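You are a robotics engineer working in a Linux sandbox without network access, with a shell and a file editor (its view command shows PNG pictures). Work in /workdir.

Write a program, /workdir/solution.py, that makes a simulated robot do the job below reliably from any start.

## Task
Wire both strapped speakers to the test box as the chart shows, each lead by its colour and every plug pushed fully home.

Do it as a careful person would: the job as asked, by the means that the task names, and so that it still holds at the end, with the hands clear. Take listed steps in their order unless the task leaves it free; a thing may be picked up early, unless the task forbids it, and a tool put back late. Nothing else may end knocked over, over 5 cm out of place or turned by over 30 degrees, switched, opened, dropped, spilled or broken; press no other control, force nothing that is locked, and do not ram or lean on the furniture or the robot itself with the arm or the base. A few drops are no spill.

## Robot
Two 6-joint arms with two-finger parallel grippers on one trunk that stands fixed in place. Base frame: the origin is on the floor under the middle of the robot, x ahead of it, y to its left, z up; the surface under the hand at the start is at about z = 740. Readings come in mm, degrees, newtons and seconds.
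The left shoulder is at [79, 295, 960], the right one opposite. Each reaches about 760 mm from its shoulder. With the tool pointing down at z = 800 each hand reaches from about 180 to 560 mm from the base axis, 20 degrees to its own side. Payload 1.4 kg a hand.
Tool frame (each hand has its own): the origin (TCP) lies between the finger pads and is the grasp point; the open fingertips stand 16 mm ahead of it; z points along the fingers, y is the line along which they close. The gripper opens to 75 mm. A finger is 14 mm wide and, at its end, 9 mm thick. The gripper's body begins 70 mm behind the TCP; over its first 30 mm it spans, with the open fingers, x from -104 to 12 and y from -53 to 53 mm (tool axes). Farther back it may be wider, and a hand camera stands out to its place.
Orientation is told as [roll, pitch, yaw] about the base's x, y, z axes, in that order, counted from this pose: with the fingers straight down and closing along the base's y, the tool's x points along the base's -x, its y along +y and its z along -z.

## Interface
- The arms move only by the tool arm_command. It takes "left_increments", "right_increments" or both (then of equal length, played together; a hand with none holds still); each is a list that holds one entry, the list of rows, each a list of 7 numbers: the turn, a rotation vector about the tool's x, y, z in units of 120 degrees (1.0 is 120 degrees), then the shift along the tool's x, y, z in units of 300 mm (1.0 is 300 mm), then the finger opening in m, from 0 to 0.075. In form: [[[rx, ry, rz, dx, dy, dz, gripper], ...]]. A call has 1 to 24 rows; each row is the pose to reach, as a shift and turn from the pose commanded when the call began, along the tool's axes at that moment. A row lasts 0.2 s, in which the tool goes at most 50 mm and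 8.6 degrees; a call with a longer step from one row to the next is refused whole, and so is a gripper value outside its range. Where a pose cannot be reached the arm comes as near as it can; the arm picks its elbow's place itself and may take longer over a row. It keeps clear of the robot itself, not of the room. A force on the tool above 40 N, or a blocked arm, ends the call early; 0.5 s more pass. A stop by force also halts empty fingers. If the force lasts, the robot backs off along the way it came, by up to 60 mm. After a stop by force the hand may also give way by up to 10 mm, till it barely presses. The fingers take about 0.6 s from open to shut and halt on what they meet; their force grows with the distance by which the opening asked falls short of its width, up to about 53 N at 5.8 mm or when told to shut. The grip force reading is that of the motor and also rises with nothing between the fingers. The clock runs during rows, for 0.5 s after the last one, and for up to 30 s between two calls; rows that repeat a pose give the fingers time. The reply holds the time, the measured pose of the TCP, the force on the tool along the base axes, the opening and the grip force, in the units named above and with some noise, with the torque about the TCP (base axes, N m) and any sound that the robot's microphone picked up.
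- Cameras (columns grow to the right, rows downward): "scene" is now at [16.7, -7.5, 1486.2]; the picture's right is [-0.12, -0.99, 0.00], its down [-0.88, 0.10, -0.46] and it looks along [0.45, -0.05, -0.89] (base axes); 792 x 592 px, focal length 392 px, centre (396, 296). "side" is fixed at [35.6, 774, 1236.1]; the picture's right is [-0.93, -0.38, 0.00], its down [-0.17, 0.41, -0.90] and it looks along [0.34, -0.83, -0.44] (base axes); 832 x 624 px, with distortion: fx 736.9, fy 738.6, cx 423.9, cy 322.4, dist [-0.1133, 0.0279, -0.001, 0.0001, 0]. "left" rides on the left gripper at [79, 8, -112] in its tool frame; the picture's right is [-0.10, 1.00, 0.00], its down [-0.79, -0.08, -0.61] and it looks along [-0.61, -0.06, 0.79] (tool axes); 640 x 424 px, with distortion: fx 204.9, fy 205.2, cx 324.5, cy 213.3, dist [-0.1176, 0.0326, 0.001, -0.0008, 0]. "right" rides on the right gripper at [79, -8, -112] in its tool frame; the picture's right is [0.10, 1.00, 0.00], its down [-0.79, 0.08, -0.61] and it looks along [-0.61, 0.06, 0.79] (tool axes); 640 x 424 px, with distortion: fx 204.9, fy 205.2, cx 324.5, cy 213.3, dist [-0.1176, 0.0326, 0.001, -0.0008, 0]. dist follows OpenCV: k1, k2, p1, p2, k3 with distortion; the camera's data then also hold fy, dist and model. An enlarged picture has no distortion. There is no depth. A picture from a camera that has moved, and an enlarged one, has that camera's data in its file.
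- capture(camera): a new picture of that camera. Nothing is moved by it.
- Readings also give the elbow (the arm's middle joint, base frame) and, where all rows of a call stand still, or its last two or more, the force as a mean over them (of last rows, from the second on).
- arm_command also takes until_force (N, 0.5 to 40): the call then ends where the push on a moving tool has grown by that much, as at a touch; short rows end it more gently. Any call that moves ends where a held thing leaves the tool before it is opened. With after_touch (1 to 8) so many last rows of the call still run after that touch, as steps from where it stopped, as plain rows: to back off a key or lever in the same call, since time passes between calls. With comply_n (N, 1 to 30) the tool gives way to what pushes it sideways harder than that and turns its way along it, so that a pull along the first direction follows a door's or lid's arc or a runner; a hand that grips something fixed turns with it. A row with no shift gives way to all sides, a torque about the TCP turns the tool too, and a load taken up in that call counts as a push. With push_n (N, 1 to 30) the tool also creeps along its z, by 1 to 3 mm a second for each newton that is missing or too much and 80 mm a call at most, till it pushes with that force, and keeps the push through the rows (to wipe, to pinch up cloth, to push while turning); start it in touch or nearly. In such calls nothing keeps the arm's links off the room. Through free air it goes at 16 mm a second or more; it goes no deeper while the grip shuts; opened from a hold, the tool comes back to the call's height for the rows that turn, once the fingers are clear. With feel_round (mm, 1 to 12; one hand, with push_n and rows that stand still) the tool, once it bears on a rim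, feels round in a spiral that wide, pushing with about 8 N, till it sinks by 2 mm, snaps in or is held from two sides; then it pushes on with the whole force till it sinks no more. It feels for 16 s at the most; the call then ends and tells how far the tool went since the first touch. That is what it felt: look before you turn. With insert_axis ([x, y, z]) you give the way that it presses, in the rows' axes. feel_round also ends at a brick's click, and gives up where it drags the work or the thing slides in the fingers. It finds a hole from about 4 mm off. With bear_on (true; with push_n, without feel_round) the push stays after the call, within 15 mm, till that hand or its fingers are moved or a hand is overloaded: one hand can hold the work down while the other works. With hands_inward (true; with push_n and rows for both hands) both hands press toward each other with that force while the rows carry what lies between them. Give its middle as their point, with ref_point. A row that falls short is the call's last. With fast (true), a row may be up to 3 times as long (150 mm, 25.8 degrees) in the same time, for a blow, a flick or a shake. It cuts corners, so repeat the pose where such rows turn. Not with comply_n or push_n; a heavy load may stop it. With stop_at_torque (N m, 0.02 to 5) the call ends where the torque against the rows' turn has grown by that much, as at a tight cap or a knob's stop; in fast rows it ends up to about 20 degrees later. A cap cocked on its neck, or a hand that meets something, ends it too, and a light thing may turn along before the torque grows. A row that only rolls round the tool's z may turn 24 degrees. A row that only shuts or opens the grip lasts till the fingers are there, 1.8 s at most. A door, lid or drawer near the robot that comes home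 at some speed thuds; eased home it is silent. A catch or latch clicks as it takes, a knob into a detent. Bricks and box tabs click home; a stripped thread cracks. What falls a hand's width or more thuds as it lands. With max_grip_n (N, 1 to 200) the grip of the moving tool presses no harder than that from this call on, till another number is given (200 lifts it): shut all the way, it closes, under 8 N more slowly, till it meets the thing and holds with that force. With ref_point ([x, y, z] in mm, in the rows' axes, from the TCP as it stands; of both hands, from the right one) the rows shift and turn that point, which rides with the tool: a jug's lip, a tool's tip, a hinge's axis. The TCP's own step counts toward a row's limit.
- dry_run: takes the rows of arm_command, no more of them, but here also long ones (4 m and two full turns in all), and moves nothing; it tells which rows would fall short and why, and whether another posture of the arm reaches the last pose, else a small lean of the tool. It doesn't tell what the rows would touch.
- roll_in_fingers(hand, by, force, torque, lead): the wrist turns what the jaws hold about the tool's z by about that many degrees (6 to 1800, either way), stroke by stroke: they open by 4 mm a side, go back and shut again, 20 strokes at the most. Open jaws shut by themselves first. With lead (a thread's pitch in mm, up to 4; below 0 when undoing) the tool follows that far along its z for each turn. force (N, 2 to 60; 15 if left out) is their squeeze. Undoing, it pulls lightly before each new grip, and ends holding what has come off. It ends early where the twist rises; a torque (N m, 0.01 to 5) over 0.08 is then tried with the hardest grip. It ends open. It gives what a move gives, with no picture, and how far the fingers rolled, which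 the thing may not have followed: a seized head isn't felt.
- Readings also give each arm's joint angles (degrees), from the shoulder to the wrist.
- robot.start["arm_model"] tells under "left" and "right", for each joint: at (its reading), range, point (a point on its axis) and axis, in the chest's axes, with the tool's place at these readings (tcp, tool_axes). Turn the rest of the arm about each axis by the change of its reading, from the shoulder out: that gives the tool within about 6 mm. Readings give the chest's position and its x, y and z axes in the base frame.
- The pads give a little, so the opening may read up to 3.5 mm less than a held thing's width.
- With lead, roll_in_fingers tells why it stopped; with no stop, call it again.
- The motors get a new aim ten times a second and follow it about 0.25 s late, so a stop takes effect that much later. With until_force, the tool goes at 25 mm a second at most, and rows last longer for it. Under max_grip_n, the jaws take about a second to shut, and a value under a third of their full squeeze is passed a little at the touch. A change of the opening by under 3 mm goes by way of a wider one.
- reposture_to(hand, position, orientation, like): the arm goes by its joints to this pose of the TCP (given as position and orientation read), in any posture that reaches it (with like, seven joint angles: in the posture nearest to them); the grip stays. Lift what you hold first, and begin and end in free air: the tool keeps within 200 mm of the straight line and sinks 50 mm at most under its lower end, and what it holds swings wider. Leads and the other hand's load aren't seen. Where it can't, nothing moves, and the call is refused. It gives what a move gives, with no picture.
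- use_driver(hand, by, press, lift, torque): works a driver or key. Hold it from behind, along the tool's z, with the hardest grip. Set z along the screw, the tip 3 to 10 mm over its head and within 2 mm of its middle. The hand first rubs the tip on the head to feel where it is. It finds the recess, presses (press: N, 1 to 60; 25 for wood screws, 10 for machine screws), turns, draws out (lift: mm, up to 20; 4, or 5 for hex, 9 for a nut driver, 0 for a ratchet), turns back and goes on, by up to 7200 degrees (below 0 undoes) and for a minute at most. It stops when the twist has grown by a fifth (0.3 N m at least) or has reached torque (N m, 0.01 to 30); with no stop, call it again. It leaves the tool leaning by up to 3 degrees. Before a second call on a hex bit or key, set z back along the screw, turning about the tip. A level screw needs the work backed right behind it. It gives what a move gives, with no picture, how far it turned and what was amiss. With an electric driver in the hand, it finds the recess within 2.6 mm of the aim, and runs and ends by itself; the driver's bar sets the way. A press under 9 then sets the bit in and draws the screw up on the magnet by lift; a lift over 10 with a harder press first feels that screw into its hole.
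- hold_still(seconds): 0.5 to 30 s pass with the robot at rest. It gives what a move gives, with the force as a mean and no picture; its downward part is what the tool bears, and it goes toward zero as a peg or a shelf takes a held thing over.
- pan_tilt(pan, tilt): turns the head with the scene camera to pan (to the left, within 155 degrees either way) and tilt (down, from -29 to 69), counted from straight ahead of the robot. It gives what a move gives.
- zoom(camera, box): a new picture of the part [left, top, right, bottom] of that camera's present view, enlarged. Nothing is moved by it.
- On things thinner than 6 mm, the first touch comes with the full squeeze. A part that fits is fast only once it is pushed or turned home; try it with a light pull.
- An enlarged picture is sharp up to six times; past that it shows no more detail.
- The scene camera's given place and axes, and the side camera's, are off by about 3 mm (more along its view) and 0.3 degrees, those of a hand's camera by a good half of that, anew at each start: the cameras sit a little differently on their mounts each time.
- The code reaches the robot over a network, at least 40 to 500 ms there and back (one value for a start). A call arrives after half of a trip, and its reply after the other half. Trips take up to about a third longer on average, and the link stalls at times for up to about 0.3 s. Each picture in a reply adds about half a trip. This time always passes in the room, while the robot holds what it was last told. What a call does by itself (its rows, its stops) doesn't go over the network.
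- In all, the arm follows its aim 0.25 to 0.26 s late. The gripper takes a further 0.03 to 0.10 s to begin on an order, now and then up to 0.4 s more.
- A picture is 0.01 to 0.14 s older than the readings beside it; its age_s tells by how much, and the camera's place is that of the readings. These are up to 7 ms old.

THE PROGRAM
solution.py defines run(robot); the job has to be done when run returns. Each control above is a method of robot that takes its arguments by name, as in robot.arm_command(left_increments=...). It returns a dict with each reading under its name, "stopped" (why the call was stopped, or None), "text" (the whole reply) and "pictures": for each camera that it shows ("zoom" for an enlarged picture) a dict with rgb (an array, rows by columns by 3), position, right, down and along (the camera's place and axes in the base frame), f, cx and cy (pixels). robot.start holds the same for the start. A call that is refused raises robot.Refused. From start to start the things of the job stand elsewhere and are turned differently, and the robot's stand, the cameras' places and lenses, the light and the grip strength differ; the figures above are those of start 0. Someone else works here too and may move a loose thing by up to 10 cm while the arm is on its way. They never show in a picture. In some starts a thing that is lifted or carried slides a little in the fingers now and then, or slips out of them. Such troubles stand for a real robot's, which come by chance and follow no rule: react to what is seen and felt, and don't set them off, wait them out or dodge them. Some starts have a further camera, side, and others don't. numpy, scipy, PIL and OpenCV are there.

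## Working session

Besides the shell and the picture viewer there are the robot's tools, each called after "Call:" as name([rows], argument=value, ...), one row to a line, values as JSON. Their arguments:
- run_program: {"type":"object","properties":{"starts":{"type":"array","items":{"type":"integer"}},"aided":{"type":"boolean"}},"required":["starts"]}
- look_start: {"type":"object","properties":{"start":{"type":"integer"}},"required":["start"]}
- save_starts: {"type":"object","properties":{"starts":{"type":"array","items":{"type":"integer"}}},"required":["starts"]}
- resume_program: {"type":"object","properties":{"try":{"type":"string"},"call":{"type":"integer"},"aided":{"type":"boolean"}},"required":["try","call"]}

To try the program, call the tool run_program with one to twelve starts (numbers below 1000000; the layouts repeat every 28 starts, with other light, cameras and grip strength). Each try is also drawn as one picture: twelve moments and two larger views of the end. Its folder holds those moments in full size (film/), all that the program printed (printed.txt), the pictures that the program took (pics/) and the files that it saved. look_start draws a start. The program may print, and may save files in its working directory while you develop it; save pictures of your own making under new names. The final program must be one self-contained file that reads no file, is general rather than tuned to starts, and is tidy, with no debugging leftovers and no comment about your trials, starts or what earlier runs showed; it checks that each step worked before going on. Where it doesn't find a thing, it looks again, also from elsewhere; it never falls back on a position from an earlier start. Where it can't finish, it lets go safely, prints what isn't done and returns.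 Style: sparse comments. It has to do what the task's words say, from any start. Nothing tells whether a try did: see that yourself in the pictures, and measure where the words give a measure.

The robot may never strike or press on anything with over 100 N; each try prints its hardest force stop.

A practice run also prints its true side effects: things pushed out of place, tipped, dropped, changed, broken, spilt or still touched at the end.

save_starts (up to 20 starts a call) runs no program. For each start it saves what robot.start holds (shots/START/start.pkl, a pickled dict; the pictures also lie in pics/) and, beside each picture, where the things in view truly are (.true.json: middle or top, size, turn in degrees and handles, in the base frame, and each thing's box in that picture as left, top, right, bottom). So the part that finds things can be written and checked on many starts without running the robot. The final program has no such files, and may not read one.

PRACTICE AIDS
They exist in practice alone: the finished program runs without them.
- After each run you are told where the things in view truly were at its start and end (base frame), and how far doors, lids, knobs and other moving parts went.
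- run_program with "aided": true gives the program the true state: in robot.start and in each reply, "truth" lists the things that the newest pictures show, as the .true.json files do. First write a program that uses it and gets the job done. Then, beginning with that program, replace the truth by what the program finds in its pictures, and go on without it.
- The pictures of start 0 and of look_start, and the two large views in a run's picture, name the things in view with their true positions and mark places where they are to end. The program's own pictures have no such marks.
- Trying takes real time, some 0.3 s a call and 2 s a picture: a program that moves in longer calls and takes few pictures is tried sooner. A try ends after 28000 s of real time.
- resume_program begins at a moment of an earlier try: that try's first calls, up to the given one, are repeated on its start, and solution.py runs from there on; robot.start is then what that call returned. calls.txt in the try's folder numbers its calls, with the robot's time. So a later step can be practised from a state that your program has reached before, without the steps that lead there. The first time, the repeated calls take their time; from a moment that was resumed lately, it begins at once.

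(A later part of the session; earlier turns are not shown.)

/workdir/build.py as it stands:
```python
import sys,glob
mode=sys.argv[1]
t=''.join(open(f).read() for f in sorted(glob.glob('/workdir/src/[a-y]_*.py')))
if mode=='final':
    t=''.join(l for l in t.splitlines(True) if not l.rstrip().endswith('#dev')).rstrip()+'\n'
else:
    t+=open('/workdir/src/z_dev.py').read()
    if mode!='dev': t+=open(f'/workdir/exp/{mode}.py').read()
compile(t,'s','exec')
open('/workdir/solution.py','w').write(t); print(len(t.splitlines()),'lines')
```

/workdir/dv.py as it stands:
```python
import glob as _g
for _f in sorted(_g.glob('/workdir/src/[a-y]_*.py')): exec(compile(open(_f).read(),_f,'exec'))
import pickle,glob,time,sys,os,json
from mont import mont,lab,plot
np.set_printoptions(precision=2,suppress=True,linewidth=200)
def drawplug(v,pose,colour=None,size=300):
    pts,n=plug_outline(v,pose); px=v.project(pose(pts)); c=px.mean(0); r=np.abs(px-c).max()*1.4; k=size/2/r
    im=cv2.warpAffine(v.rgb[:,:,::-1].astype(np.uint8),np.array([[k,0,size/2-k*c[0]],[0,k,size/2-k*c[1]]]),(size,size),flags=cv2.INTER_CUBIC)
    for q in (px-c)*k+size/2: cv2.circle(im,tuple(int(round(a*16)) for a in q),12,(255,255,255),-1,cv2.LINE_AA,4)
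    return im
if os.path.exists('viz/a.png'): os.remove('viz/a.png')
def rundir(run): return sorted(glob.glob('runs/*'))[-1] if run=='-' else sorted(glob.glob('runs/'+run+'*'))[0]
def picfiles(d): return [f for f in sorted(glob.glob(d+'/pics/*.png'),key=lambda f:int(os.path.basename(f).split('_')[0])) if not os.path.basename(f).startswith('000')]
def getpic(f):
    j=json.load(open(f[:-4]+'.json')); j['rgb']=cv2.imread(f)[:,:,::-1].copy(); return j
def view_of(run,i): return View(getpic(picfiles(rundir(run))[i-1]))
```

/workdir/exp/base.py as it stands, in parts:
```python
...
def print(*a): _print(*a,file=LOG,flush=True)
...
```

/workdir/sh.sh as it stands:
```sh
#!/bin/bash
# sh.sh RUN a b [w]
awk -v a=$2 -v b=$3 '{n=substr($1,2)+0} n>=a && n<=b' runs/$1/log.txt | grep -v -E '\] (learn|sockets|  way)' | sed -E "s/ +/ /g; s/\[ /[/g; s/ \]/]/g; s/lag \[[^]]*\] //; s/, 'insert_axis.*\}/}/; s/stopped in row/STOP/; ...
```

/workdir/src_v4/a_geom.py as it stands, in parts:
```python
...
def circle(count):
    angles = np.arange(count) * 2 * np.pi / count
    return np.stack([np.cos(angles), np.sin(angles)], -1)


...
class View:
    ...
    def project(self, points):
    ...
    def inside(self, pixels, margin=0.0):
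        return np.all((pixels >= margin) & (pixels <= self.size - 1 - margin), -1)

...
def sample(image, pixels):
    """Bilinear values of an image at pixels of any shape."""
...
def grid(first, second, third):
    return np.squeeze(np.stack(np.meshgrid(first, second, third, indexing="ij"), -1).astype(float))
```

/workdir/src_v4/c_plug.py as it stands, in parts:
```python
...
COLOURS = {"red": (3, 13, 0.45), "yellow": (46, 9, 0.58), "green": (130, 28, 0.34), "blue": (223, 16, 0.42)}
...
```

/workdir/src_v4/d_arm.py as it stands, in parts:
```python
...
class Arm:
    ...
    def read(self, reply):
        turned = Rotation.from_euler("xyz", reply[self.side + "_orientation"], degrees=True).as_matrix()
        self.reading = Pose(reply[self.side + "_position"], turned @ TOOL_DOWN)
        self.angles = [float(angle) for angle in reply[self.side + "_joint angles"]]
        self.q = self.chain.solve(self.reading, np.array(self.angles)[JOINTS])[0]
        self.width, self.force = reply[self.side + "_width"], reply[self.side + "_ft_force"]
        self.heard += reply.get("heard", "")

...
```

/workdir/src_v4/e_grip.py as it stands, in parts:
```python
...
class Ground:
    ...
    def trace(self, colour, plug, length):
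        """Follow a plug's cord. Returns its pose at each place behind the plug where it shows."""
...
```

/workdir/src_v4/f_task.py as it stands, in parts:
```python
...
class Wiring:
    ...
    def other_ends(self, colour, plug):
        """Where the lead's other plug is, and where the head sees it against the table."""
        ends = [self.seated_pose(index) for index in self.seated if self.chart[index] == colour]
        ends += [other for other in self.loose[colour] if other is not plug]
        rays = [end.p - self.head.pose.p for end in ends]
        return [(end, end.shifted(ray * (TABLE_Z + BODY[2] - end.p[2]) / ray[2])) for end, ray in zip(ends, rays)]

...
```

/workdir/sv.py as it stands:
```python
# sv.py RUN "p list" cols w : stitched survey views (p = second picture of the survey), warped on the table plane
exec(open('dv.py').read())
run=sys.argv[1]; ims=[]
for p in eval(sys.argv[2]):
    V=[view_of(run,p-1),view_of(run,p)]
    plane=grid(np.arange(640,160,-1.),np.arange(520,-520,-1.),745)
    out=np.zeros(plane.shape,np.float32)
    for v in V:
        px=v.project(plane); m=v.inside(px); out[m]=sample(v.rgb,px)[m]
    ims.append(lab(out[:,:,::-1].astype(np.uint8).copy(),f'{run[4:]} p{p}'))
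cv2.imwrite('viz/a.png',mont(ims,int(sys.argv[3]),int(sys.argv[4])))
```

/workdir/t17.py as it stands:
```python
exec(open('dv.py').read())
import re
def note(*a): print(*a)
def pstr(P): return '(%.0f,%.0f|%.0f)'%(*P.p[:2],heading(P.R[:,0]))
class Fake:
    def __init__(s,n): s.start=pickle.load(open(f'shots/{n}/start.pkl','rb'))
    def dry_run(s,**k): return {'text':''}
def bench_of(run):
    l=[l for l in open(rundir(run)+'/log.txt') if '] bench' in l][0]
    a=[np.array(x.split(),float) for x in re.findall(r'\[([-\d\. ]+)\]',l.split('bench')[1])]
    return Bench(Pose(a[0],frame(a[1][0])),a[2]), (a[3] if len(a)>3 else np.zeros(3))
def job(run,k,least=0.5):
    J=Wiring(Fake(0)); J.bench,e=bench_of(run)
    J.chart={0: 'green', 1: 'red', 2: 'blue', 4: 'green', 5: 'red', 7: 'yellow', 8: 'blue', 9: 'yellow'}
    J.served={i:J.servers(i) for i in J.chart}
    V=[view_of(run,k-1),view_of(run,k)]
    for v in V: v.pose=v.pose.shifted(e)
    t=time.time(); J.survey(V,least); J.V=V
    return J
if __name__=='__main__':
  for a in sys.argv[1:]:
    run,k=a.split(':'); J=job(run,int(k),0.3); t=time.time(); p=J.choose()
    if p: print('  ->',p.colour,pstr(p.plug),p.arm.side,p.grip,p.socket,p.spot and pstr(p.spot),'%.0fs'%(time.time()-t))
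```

View /workdir/viz/a.png

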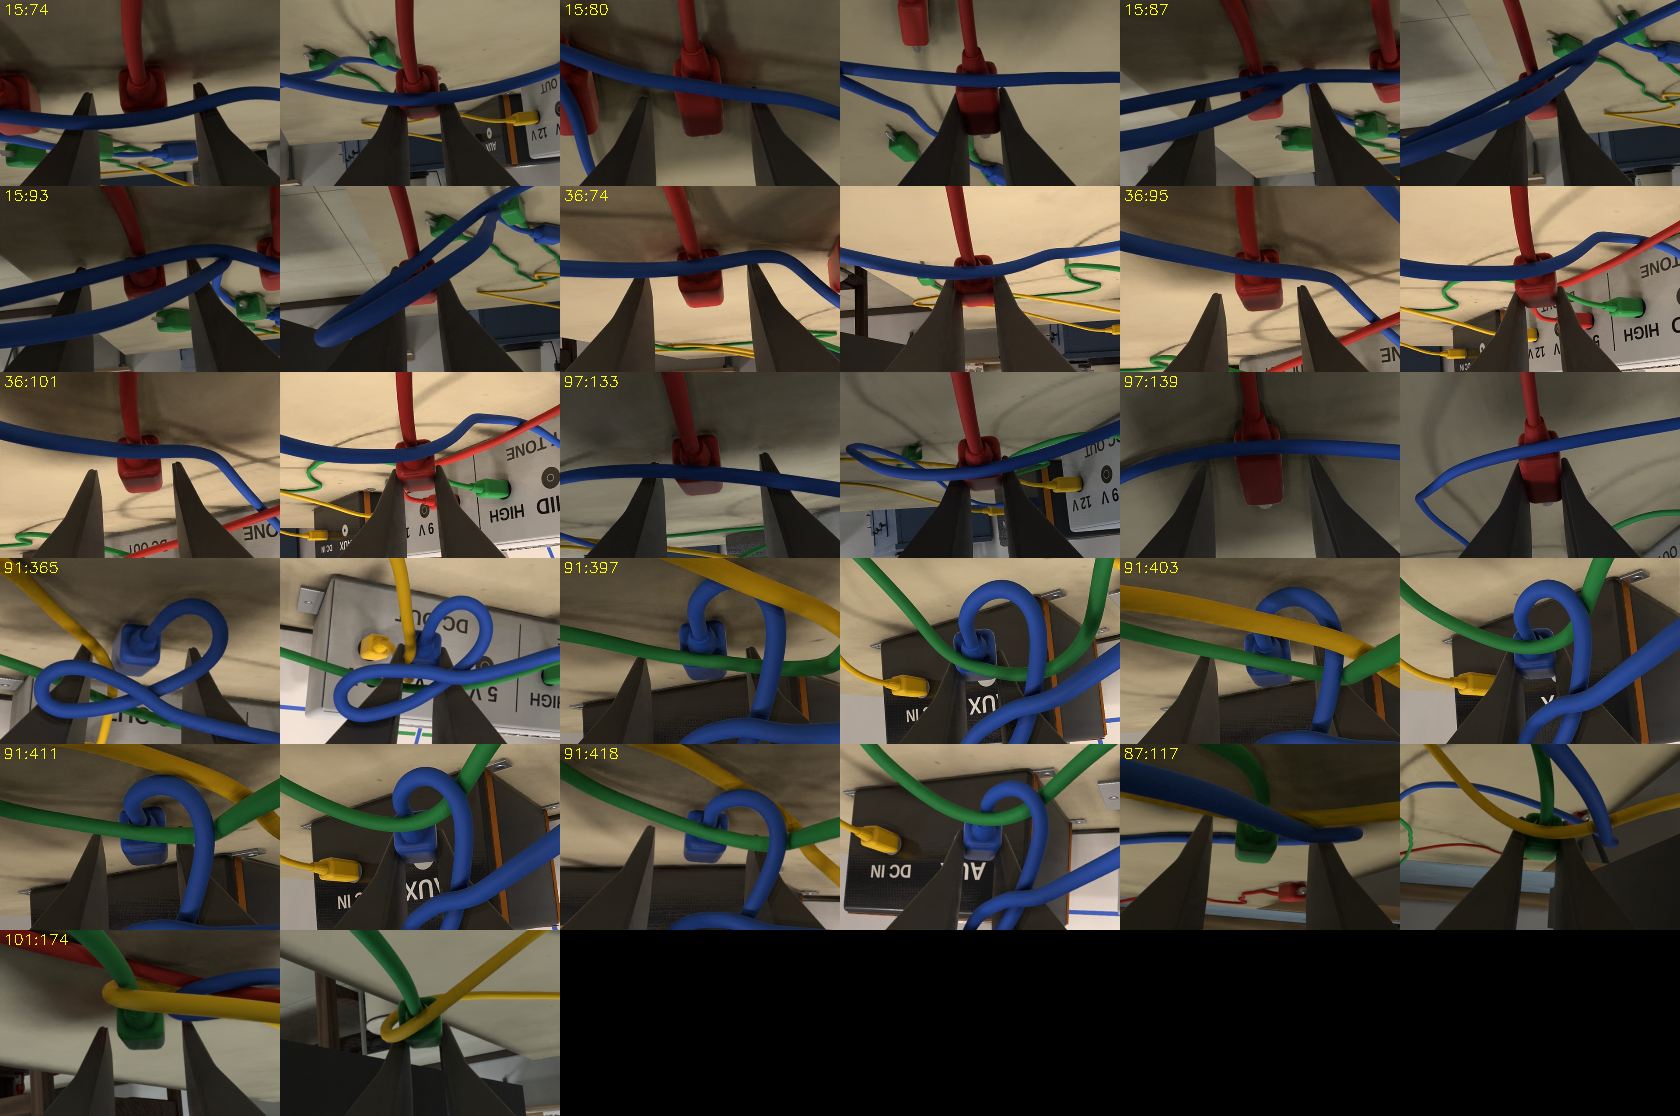

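```bash
cd /workdir; python sv.py 023_start36 "[14,19,68,133,141,207]" 2 800; grep SURVEY runs/023_start36/log.txt | sed -n '1,3p;7,8p;14,17p' | cut -c1-190; ./sh.sh 023_start36 53 66 130
```

```text
[52 p14] SURVEY seated [] home [] r(387,99|-93) r(346,102|-95) y(372,-183|61) y(409,-205|60) g(317,-134|109) g(275,-147|108) b(444,137|-53) b(477,177|-62)
[70 p19] SURVEY seated [] home [] r(387,99|-94) r(346,102|-95) y(372,-183|61) y(408,-205|60) g(317,-134|109) g(275,-147|108) b(444,137|-53) b(477,177|-61)
[115 p30] SURVEY seated [2] home [2] r(387,99|-95) r(346,102|-95) y(372,-183|61) y(409,-205|60) g(317,-134|109) g(275,-147|108) b(478,177|-64)
[295 p76] SURVEY seated [2, 4, 7, 9] home [2, 4, 7, 9] r(397,97|-91) r(346,101|-95) g(259,-112|83) b(487,173|-54)
[329 p80] SURVEY seated [2, 4, 7, 9] home [2, 4, 7, 9] r(345,88|-71) r(371,-0|-93) g(259,-112|83) b(489,161|-41)
[570 p133] SURVEY seated [0, 1, 2, 4, 5, 7, 9] home [0, 1, 2, 4, 5, 7, 9] 
[586 p137] SURVEY seated [0, 1, 2, 4, 5, 7, 9] home [0, 1, 2, 4, 5, 7, 9] 
[623 p141] SURVEY seated [0, 1, 4, 5, 7, 9] home [0, 1, 4, 5, 7, 9] 
[639 p145] SURVEY seated [0, 1, 4, 5, 7, 9] home [0, 1, 4, 5, 7, 9] b(344,116|-172) b(347,332|-175)
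[53 p14] option blue [476.6 176.5 747.] ypr[-61.6 -0. 0.] -0.62 1.17 1.63 2 None
[53 p14] PLAN blue [476.6 176.5 747.] ypr[-61.6 -0. 0.] left Grip(tilt=46, roll=0, swing=0, opening=25, aside=0, ahead=-9, rise=0)
[55 p14] mv l [467.5 188.2 856.7] ypr[-61.8 45.8 0.2] F [-9.7, 1.7, 1.5] w 24.9 
[56 p15] plug [-4.8 1.9 -3.8] ypr[0.7 -1.2 0.4] 1.0 0.92
[57 p15] mv l [466.6 199. 787.8] ypr[-61.6 46.3 0.5] F [-3.3, -0.2, 2.7] w 24.9 
[58 p16] plug [0.8 -0.5 -3.6] ypr[0.5 -0.4 0.6] 0.99 0.93
[59 p16] mv l [465.6 195.6 778.3] ypr[-60.8 46.7 -0.2] F [-7.3, 4.0, 12.9] w 24.3 
[60 p16] mv l [464. 192.2 773.6] ypr[-60.2 47.8 -1.9] F [-16.0, 7.0, 18.8] w 24.4 
[61 p16] mv l [464.2 192.3 773.2] ypr[-60.2 47.7 -1.9] F [-19.1, 6.6, 17.7] w 23.9 
[62 p16] mv l [458.9 190.2 773.2] ypr[-59.2 48.4 -4.3] F [-3.0, 1.4, -0.3] w 23.3 STOP 7 (left hand): the force on the tool passed
[63 p16] mv l [458.6 191.3 772.7] ypr[-59.1 48.2 -4.3] F [1.3, 0.4, 0.3] w 23.3 relax 
[64 p17] plug low [-1.82 10.89 -19.91] [-2.2 10.4 -19.7] ypr[1.5 -2.9 3.5] 1.0
[64 p17] TROUBLE the fingers don't get down to the blue plug
[65 p17] mv r [271.7 -448.7 1001.9] ypr[-0.2 12.2 -0.2] F [0.5, 0.8, 0.1] w 12.0 
[66 p17] mv l [458. 190.4 842.8] ypr[-59. 48.1 -4.6] F [-0.2, 0.7, -3.3] w 25.0 
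```

View /workdir/viz/a.png

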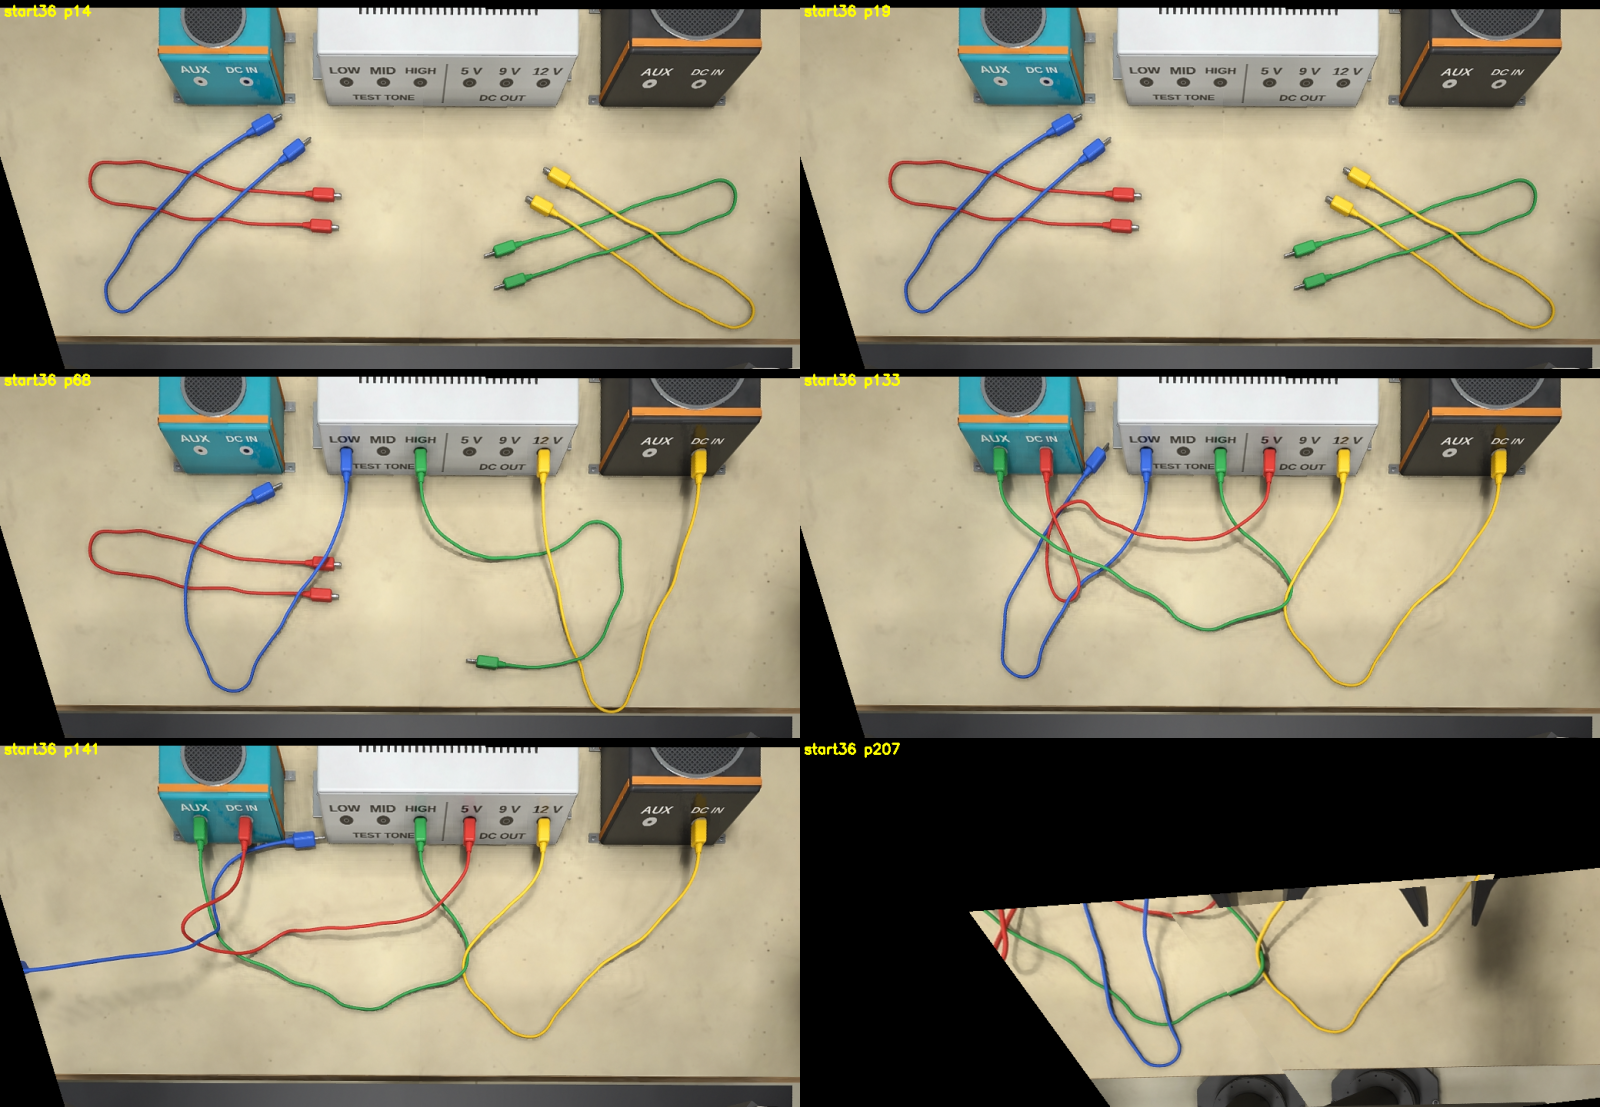

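```bash
cd /workdir; cat > t29.py <<'E'
__name__='x'
exec(open('t17.py').read())
def note(*a): pass
ims=[]
for a in sys.argv[1:]:
    run,k=a.split(':'); J=job(run,int(k)); J.head=J.V[0]
    S=1.25; P=grid(np.arange(600,130,-S),np.arange(520,-520,-S),743)
    im=np.zeros(P.shape,np.uint8)
    for v in J.V:
        px=v.project(P); m=v.inside(px); im[m]=sample(v.rgb,px)[m][:,::-1]
    px=lambda p:(int((520-p[1])/S),int((600-p[0])/S))
    for c in COLOURS:
        for e,sh in J.other_ends(c,None):
            tr=J.ground.trace(c,sh,640)
            for q,pose in tr.items(): cv2.circle(im,px(pose.p),1,(255,255,255) if e.p[2]>760 else (0,0,0),-1)
            print(c[0],pstr(e),len(tr),min(tr,default=0),end='; ')
    print()
    for y,h in ((298,92),(298,105),(298,112),(0,90),(0,98),(-280,102),(-280,112)):
        p=J.bench.pose([0,y+(h%3)*8,h-47.5]); r=p-J.head.pose.p; cv2.circle(im,px(p+r*(743-p[2])/r[2]),2,(0,0,255),-1)
    ims.append(im)
while len(ims)%2: ims.append(im*0)
cv2.imwrite('viz/a.png',np.vstack([np.hstack(ims[i:i+2]) for i in range(0,len(ims),2)]))
E
grep -E "SURVEY" runs/023_start91/log.txt | tail -22 | head -3 | cut -c1-100; python t29.py 023_start36:133 023_start36:219 023_start36:68 023_start91:584 023_start87:137 023_start91:444
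```

```text
[3289 p589] SURVEY seated [1, 2, 4, 5, 7, 8, 9] home [1, 2, 4, 5, 7, 8, 9] 
[3303 p592] SURVEY seated [1, 2, 4, 5, 7, 8, 9] home [1, 2, 4, 5, 7, 8, 9] 
[3319 p596] SURVEY seated [1, 2, 4, 5, 7, 8, 9] home [1, 2, 4, 5, 7, 8, 9] 
r (491,187|-0) 23 -178; r (489,-85|-0) 71 -466; y (489,-175|-0) 99 -640; y (488,-364|-0) 100 -640; g (491,243|-0) 77 -490; g (490,-25|-0) 98 -640; b (490,65|-0) 86 -640; 
b (496,131|-171) 0 0; b (476,127|-170) 0 0; 
r (387,99|-94) 95 -622; r (346,102|-94) 94 -616; y (488,-364|-0) 102 -640; y (489,-175|-0) 102 -640; g (490,-25|-0) 98 -628; g (259,-112|83) 100 -634; b (490,65|-0) 102 -640; b (478,177|-64) 102 -640; 
r (433,187|0) 0 0; r (434,-85|0) 44 -448; g (434,-25|0) 0 0; g (422,-90|10) 0 0; b (433,65|0) 0 0; 
r (436,287|-0) 101 -640; y (435,-75|-0) 31 -232; y (434,-264|-0) 59 -418; g (436,343|-0) 67 -466; g (435,75|-0) 15 -148; b (435,165|-0) 100 -640; b (434,-205|-0) 100 -640; 
r (433,187|0) 83 -538; y (434,-175|0) 40 -292; y (434,-365|0) 47 -310; g (434,-25|0) 50 -328; b (433,65|0) 9 -82; b (434,-305|0) 12 -112; 
```

View /workdir/viz/a.png

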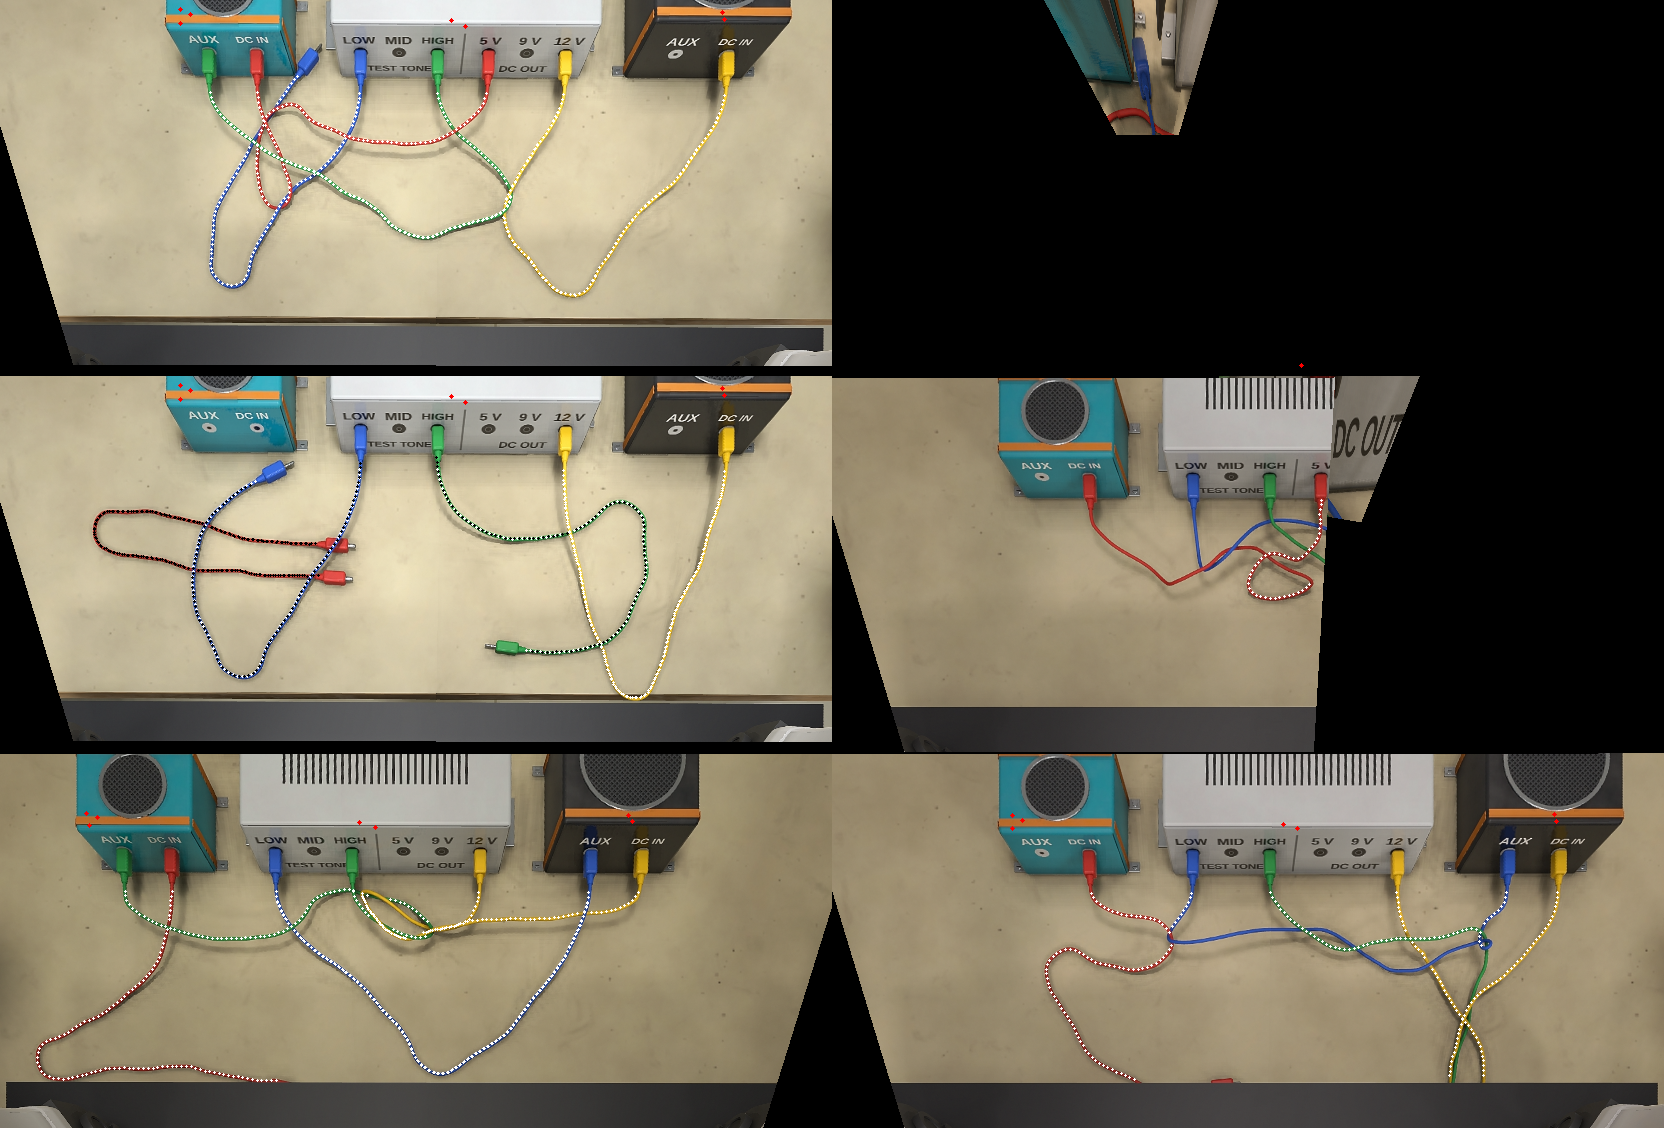

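```bash
cd /workdir; cat > ed.py <<'E'
def sub(f,a,b):
    f='/workdir/src/'+{'a':'a_geom','b':'b_bench','c':'c_plug','d':'d_arm','e':'e_grip','f':'f_task','y':'y_run','z':'z_dev'}[f]+'.py'
    t=open(f).read(); assert t.count(a)==1,(f,a,t.count(a)); open(f,'w').write(t.replace(a,b))
def between(f,a,b,new):
    f='/workdir/src/'+{'a':'a_geom','b':'b_bench','c':'c_plug','d':'d_arm','e':'e_grip','f':'f_task','y':'y_run','z':'z_dev'}[f]+'.py'
    t=open(f).read(); assert t.count(a)==1,(f,a,t.count(a)); i=t.index(a); j=t.index(b,i+1); open(f,'w').write(t[:i]+new+t[j:])
E
cat > exp/x21.py <<'E'
def experiment(robot):
    mode = MODE
    rows = [[[0, 0, 0, 0, 0, 0, 0.0]] * 3]
    def show(o): note(mode, o['right_position'], o['right_ft_force'], o['right_width'], o['right_gripper_force'], o['time_s'], o['stopped']); print(o['right_position'], o['right_ft_force'], o['right_width'], o['right_gripper_force'], o['time_s'], o['stopped'])
    show(robot.start)
    if mode == 0:
        show(robot.arm_command(right_increments=rows))
    if mode == 1:
        show(robot.arm_command(right_increments=rows, max_grip_n=6))
        show(robot.arm_command(right_increments=rows))
        show(robot.arm_command(right_increments=rows, max_grip_n=200))
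        show(robot.arm_command(right_increments=rows))
E
python build.py x21; echo "MODE=0" >> solution.py; grep -n "^489\|^490\|^488" runs/023_start87/calls.txt | cut -c1-100
```

```text
1746 lines
488:488 609.3 s arm_command
489:489 609.6 s zoom
490:490 611.0 s arm_command
```

Call:
resume_program(try="023_start87", call=489)

```text
start 87: the program ran to its end; ended at 606 s after 1 calls; force stops 0; side effects: rig green lead a is still touched; picture: runs/024_start87/film.png
truly, at the start (base frame, mm): green audio lead middle [287.0, -249.0, 744.0]; green audio plug middle [226.0, -85.0, 747.0], turned 163.0 degrees; green audio plug middle [270.0, -78.0, 747.0], turned -135.0 degrees; blue audio lead middle [362.0, 235.0, 743.0]; blue audio plug middle [342.0, 77.0, 747.0], turned -69.0 degrees; blue audio plug middle [382.0, 60.0, 747.0], turned 87.0 degrees; red power lead middle [238.0, 328.0, 743.0]; red power plug middle [182.0, 166.0, 747.0], turned 39.0 degrees; red power plug middle [225.0, 157.0, 747.0], turned 38.0 degrees; yellow power lead middle [308.0, -278.0, 744.0]; yellow power plug middle [342.0, -111.0, 747.0], turned -179.0 degrees; yellow power plug middle [382.0, -124.0, 747.0], turned 128.0 degrees
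truly, at the end (base frame, mm): green audio lead middle [295.0, -167.0, 746.0]; green audio plug middle [218.0, -72.0, 748.0], turned -95.0 degrees; green audio plug middle [368.0, 16.0, 747.0], turned -74.0 degrees; blue audio lead middle [284.0, -83.0, 751.0]; blue audio plug middle [438.0, -205.0, 788.0], turned -98.0 degrees; blue audio plug middle [427.0, 107.0, 747.0], turned 135.0 degrees; red power lead middle [252.0, 350.0, 750.0]; red power plug middle [182.0, 166.0, 747.0], turned -55.0 degrees; red power plug middle [436.0, 287.0, 788.0], turned 170.0 degrees; yellow power lead middle [280.0, -193.0, 755.0]; yellow power plug middle [436.0, -75.0, 788.0], turned 14.0 degrees; yellow power plug middle [436.0, -265.0, 788.0], turned 24.0 degrees
[213.2, -50.0, 755.5] [-3.1, -7.7, 11.8] 33.9 0.8 603.5 None
[218.6, -47.0, 755.5] [-2.3, -5.3, 6.9] 0.1 41.6 605.4 None
```

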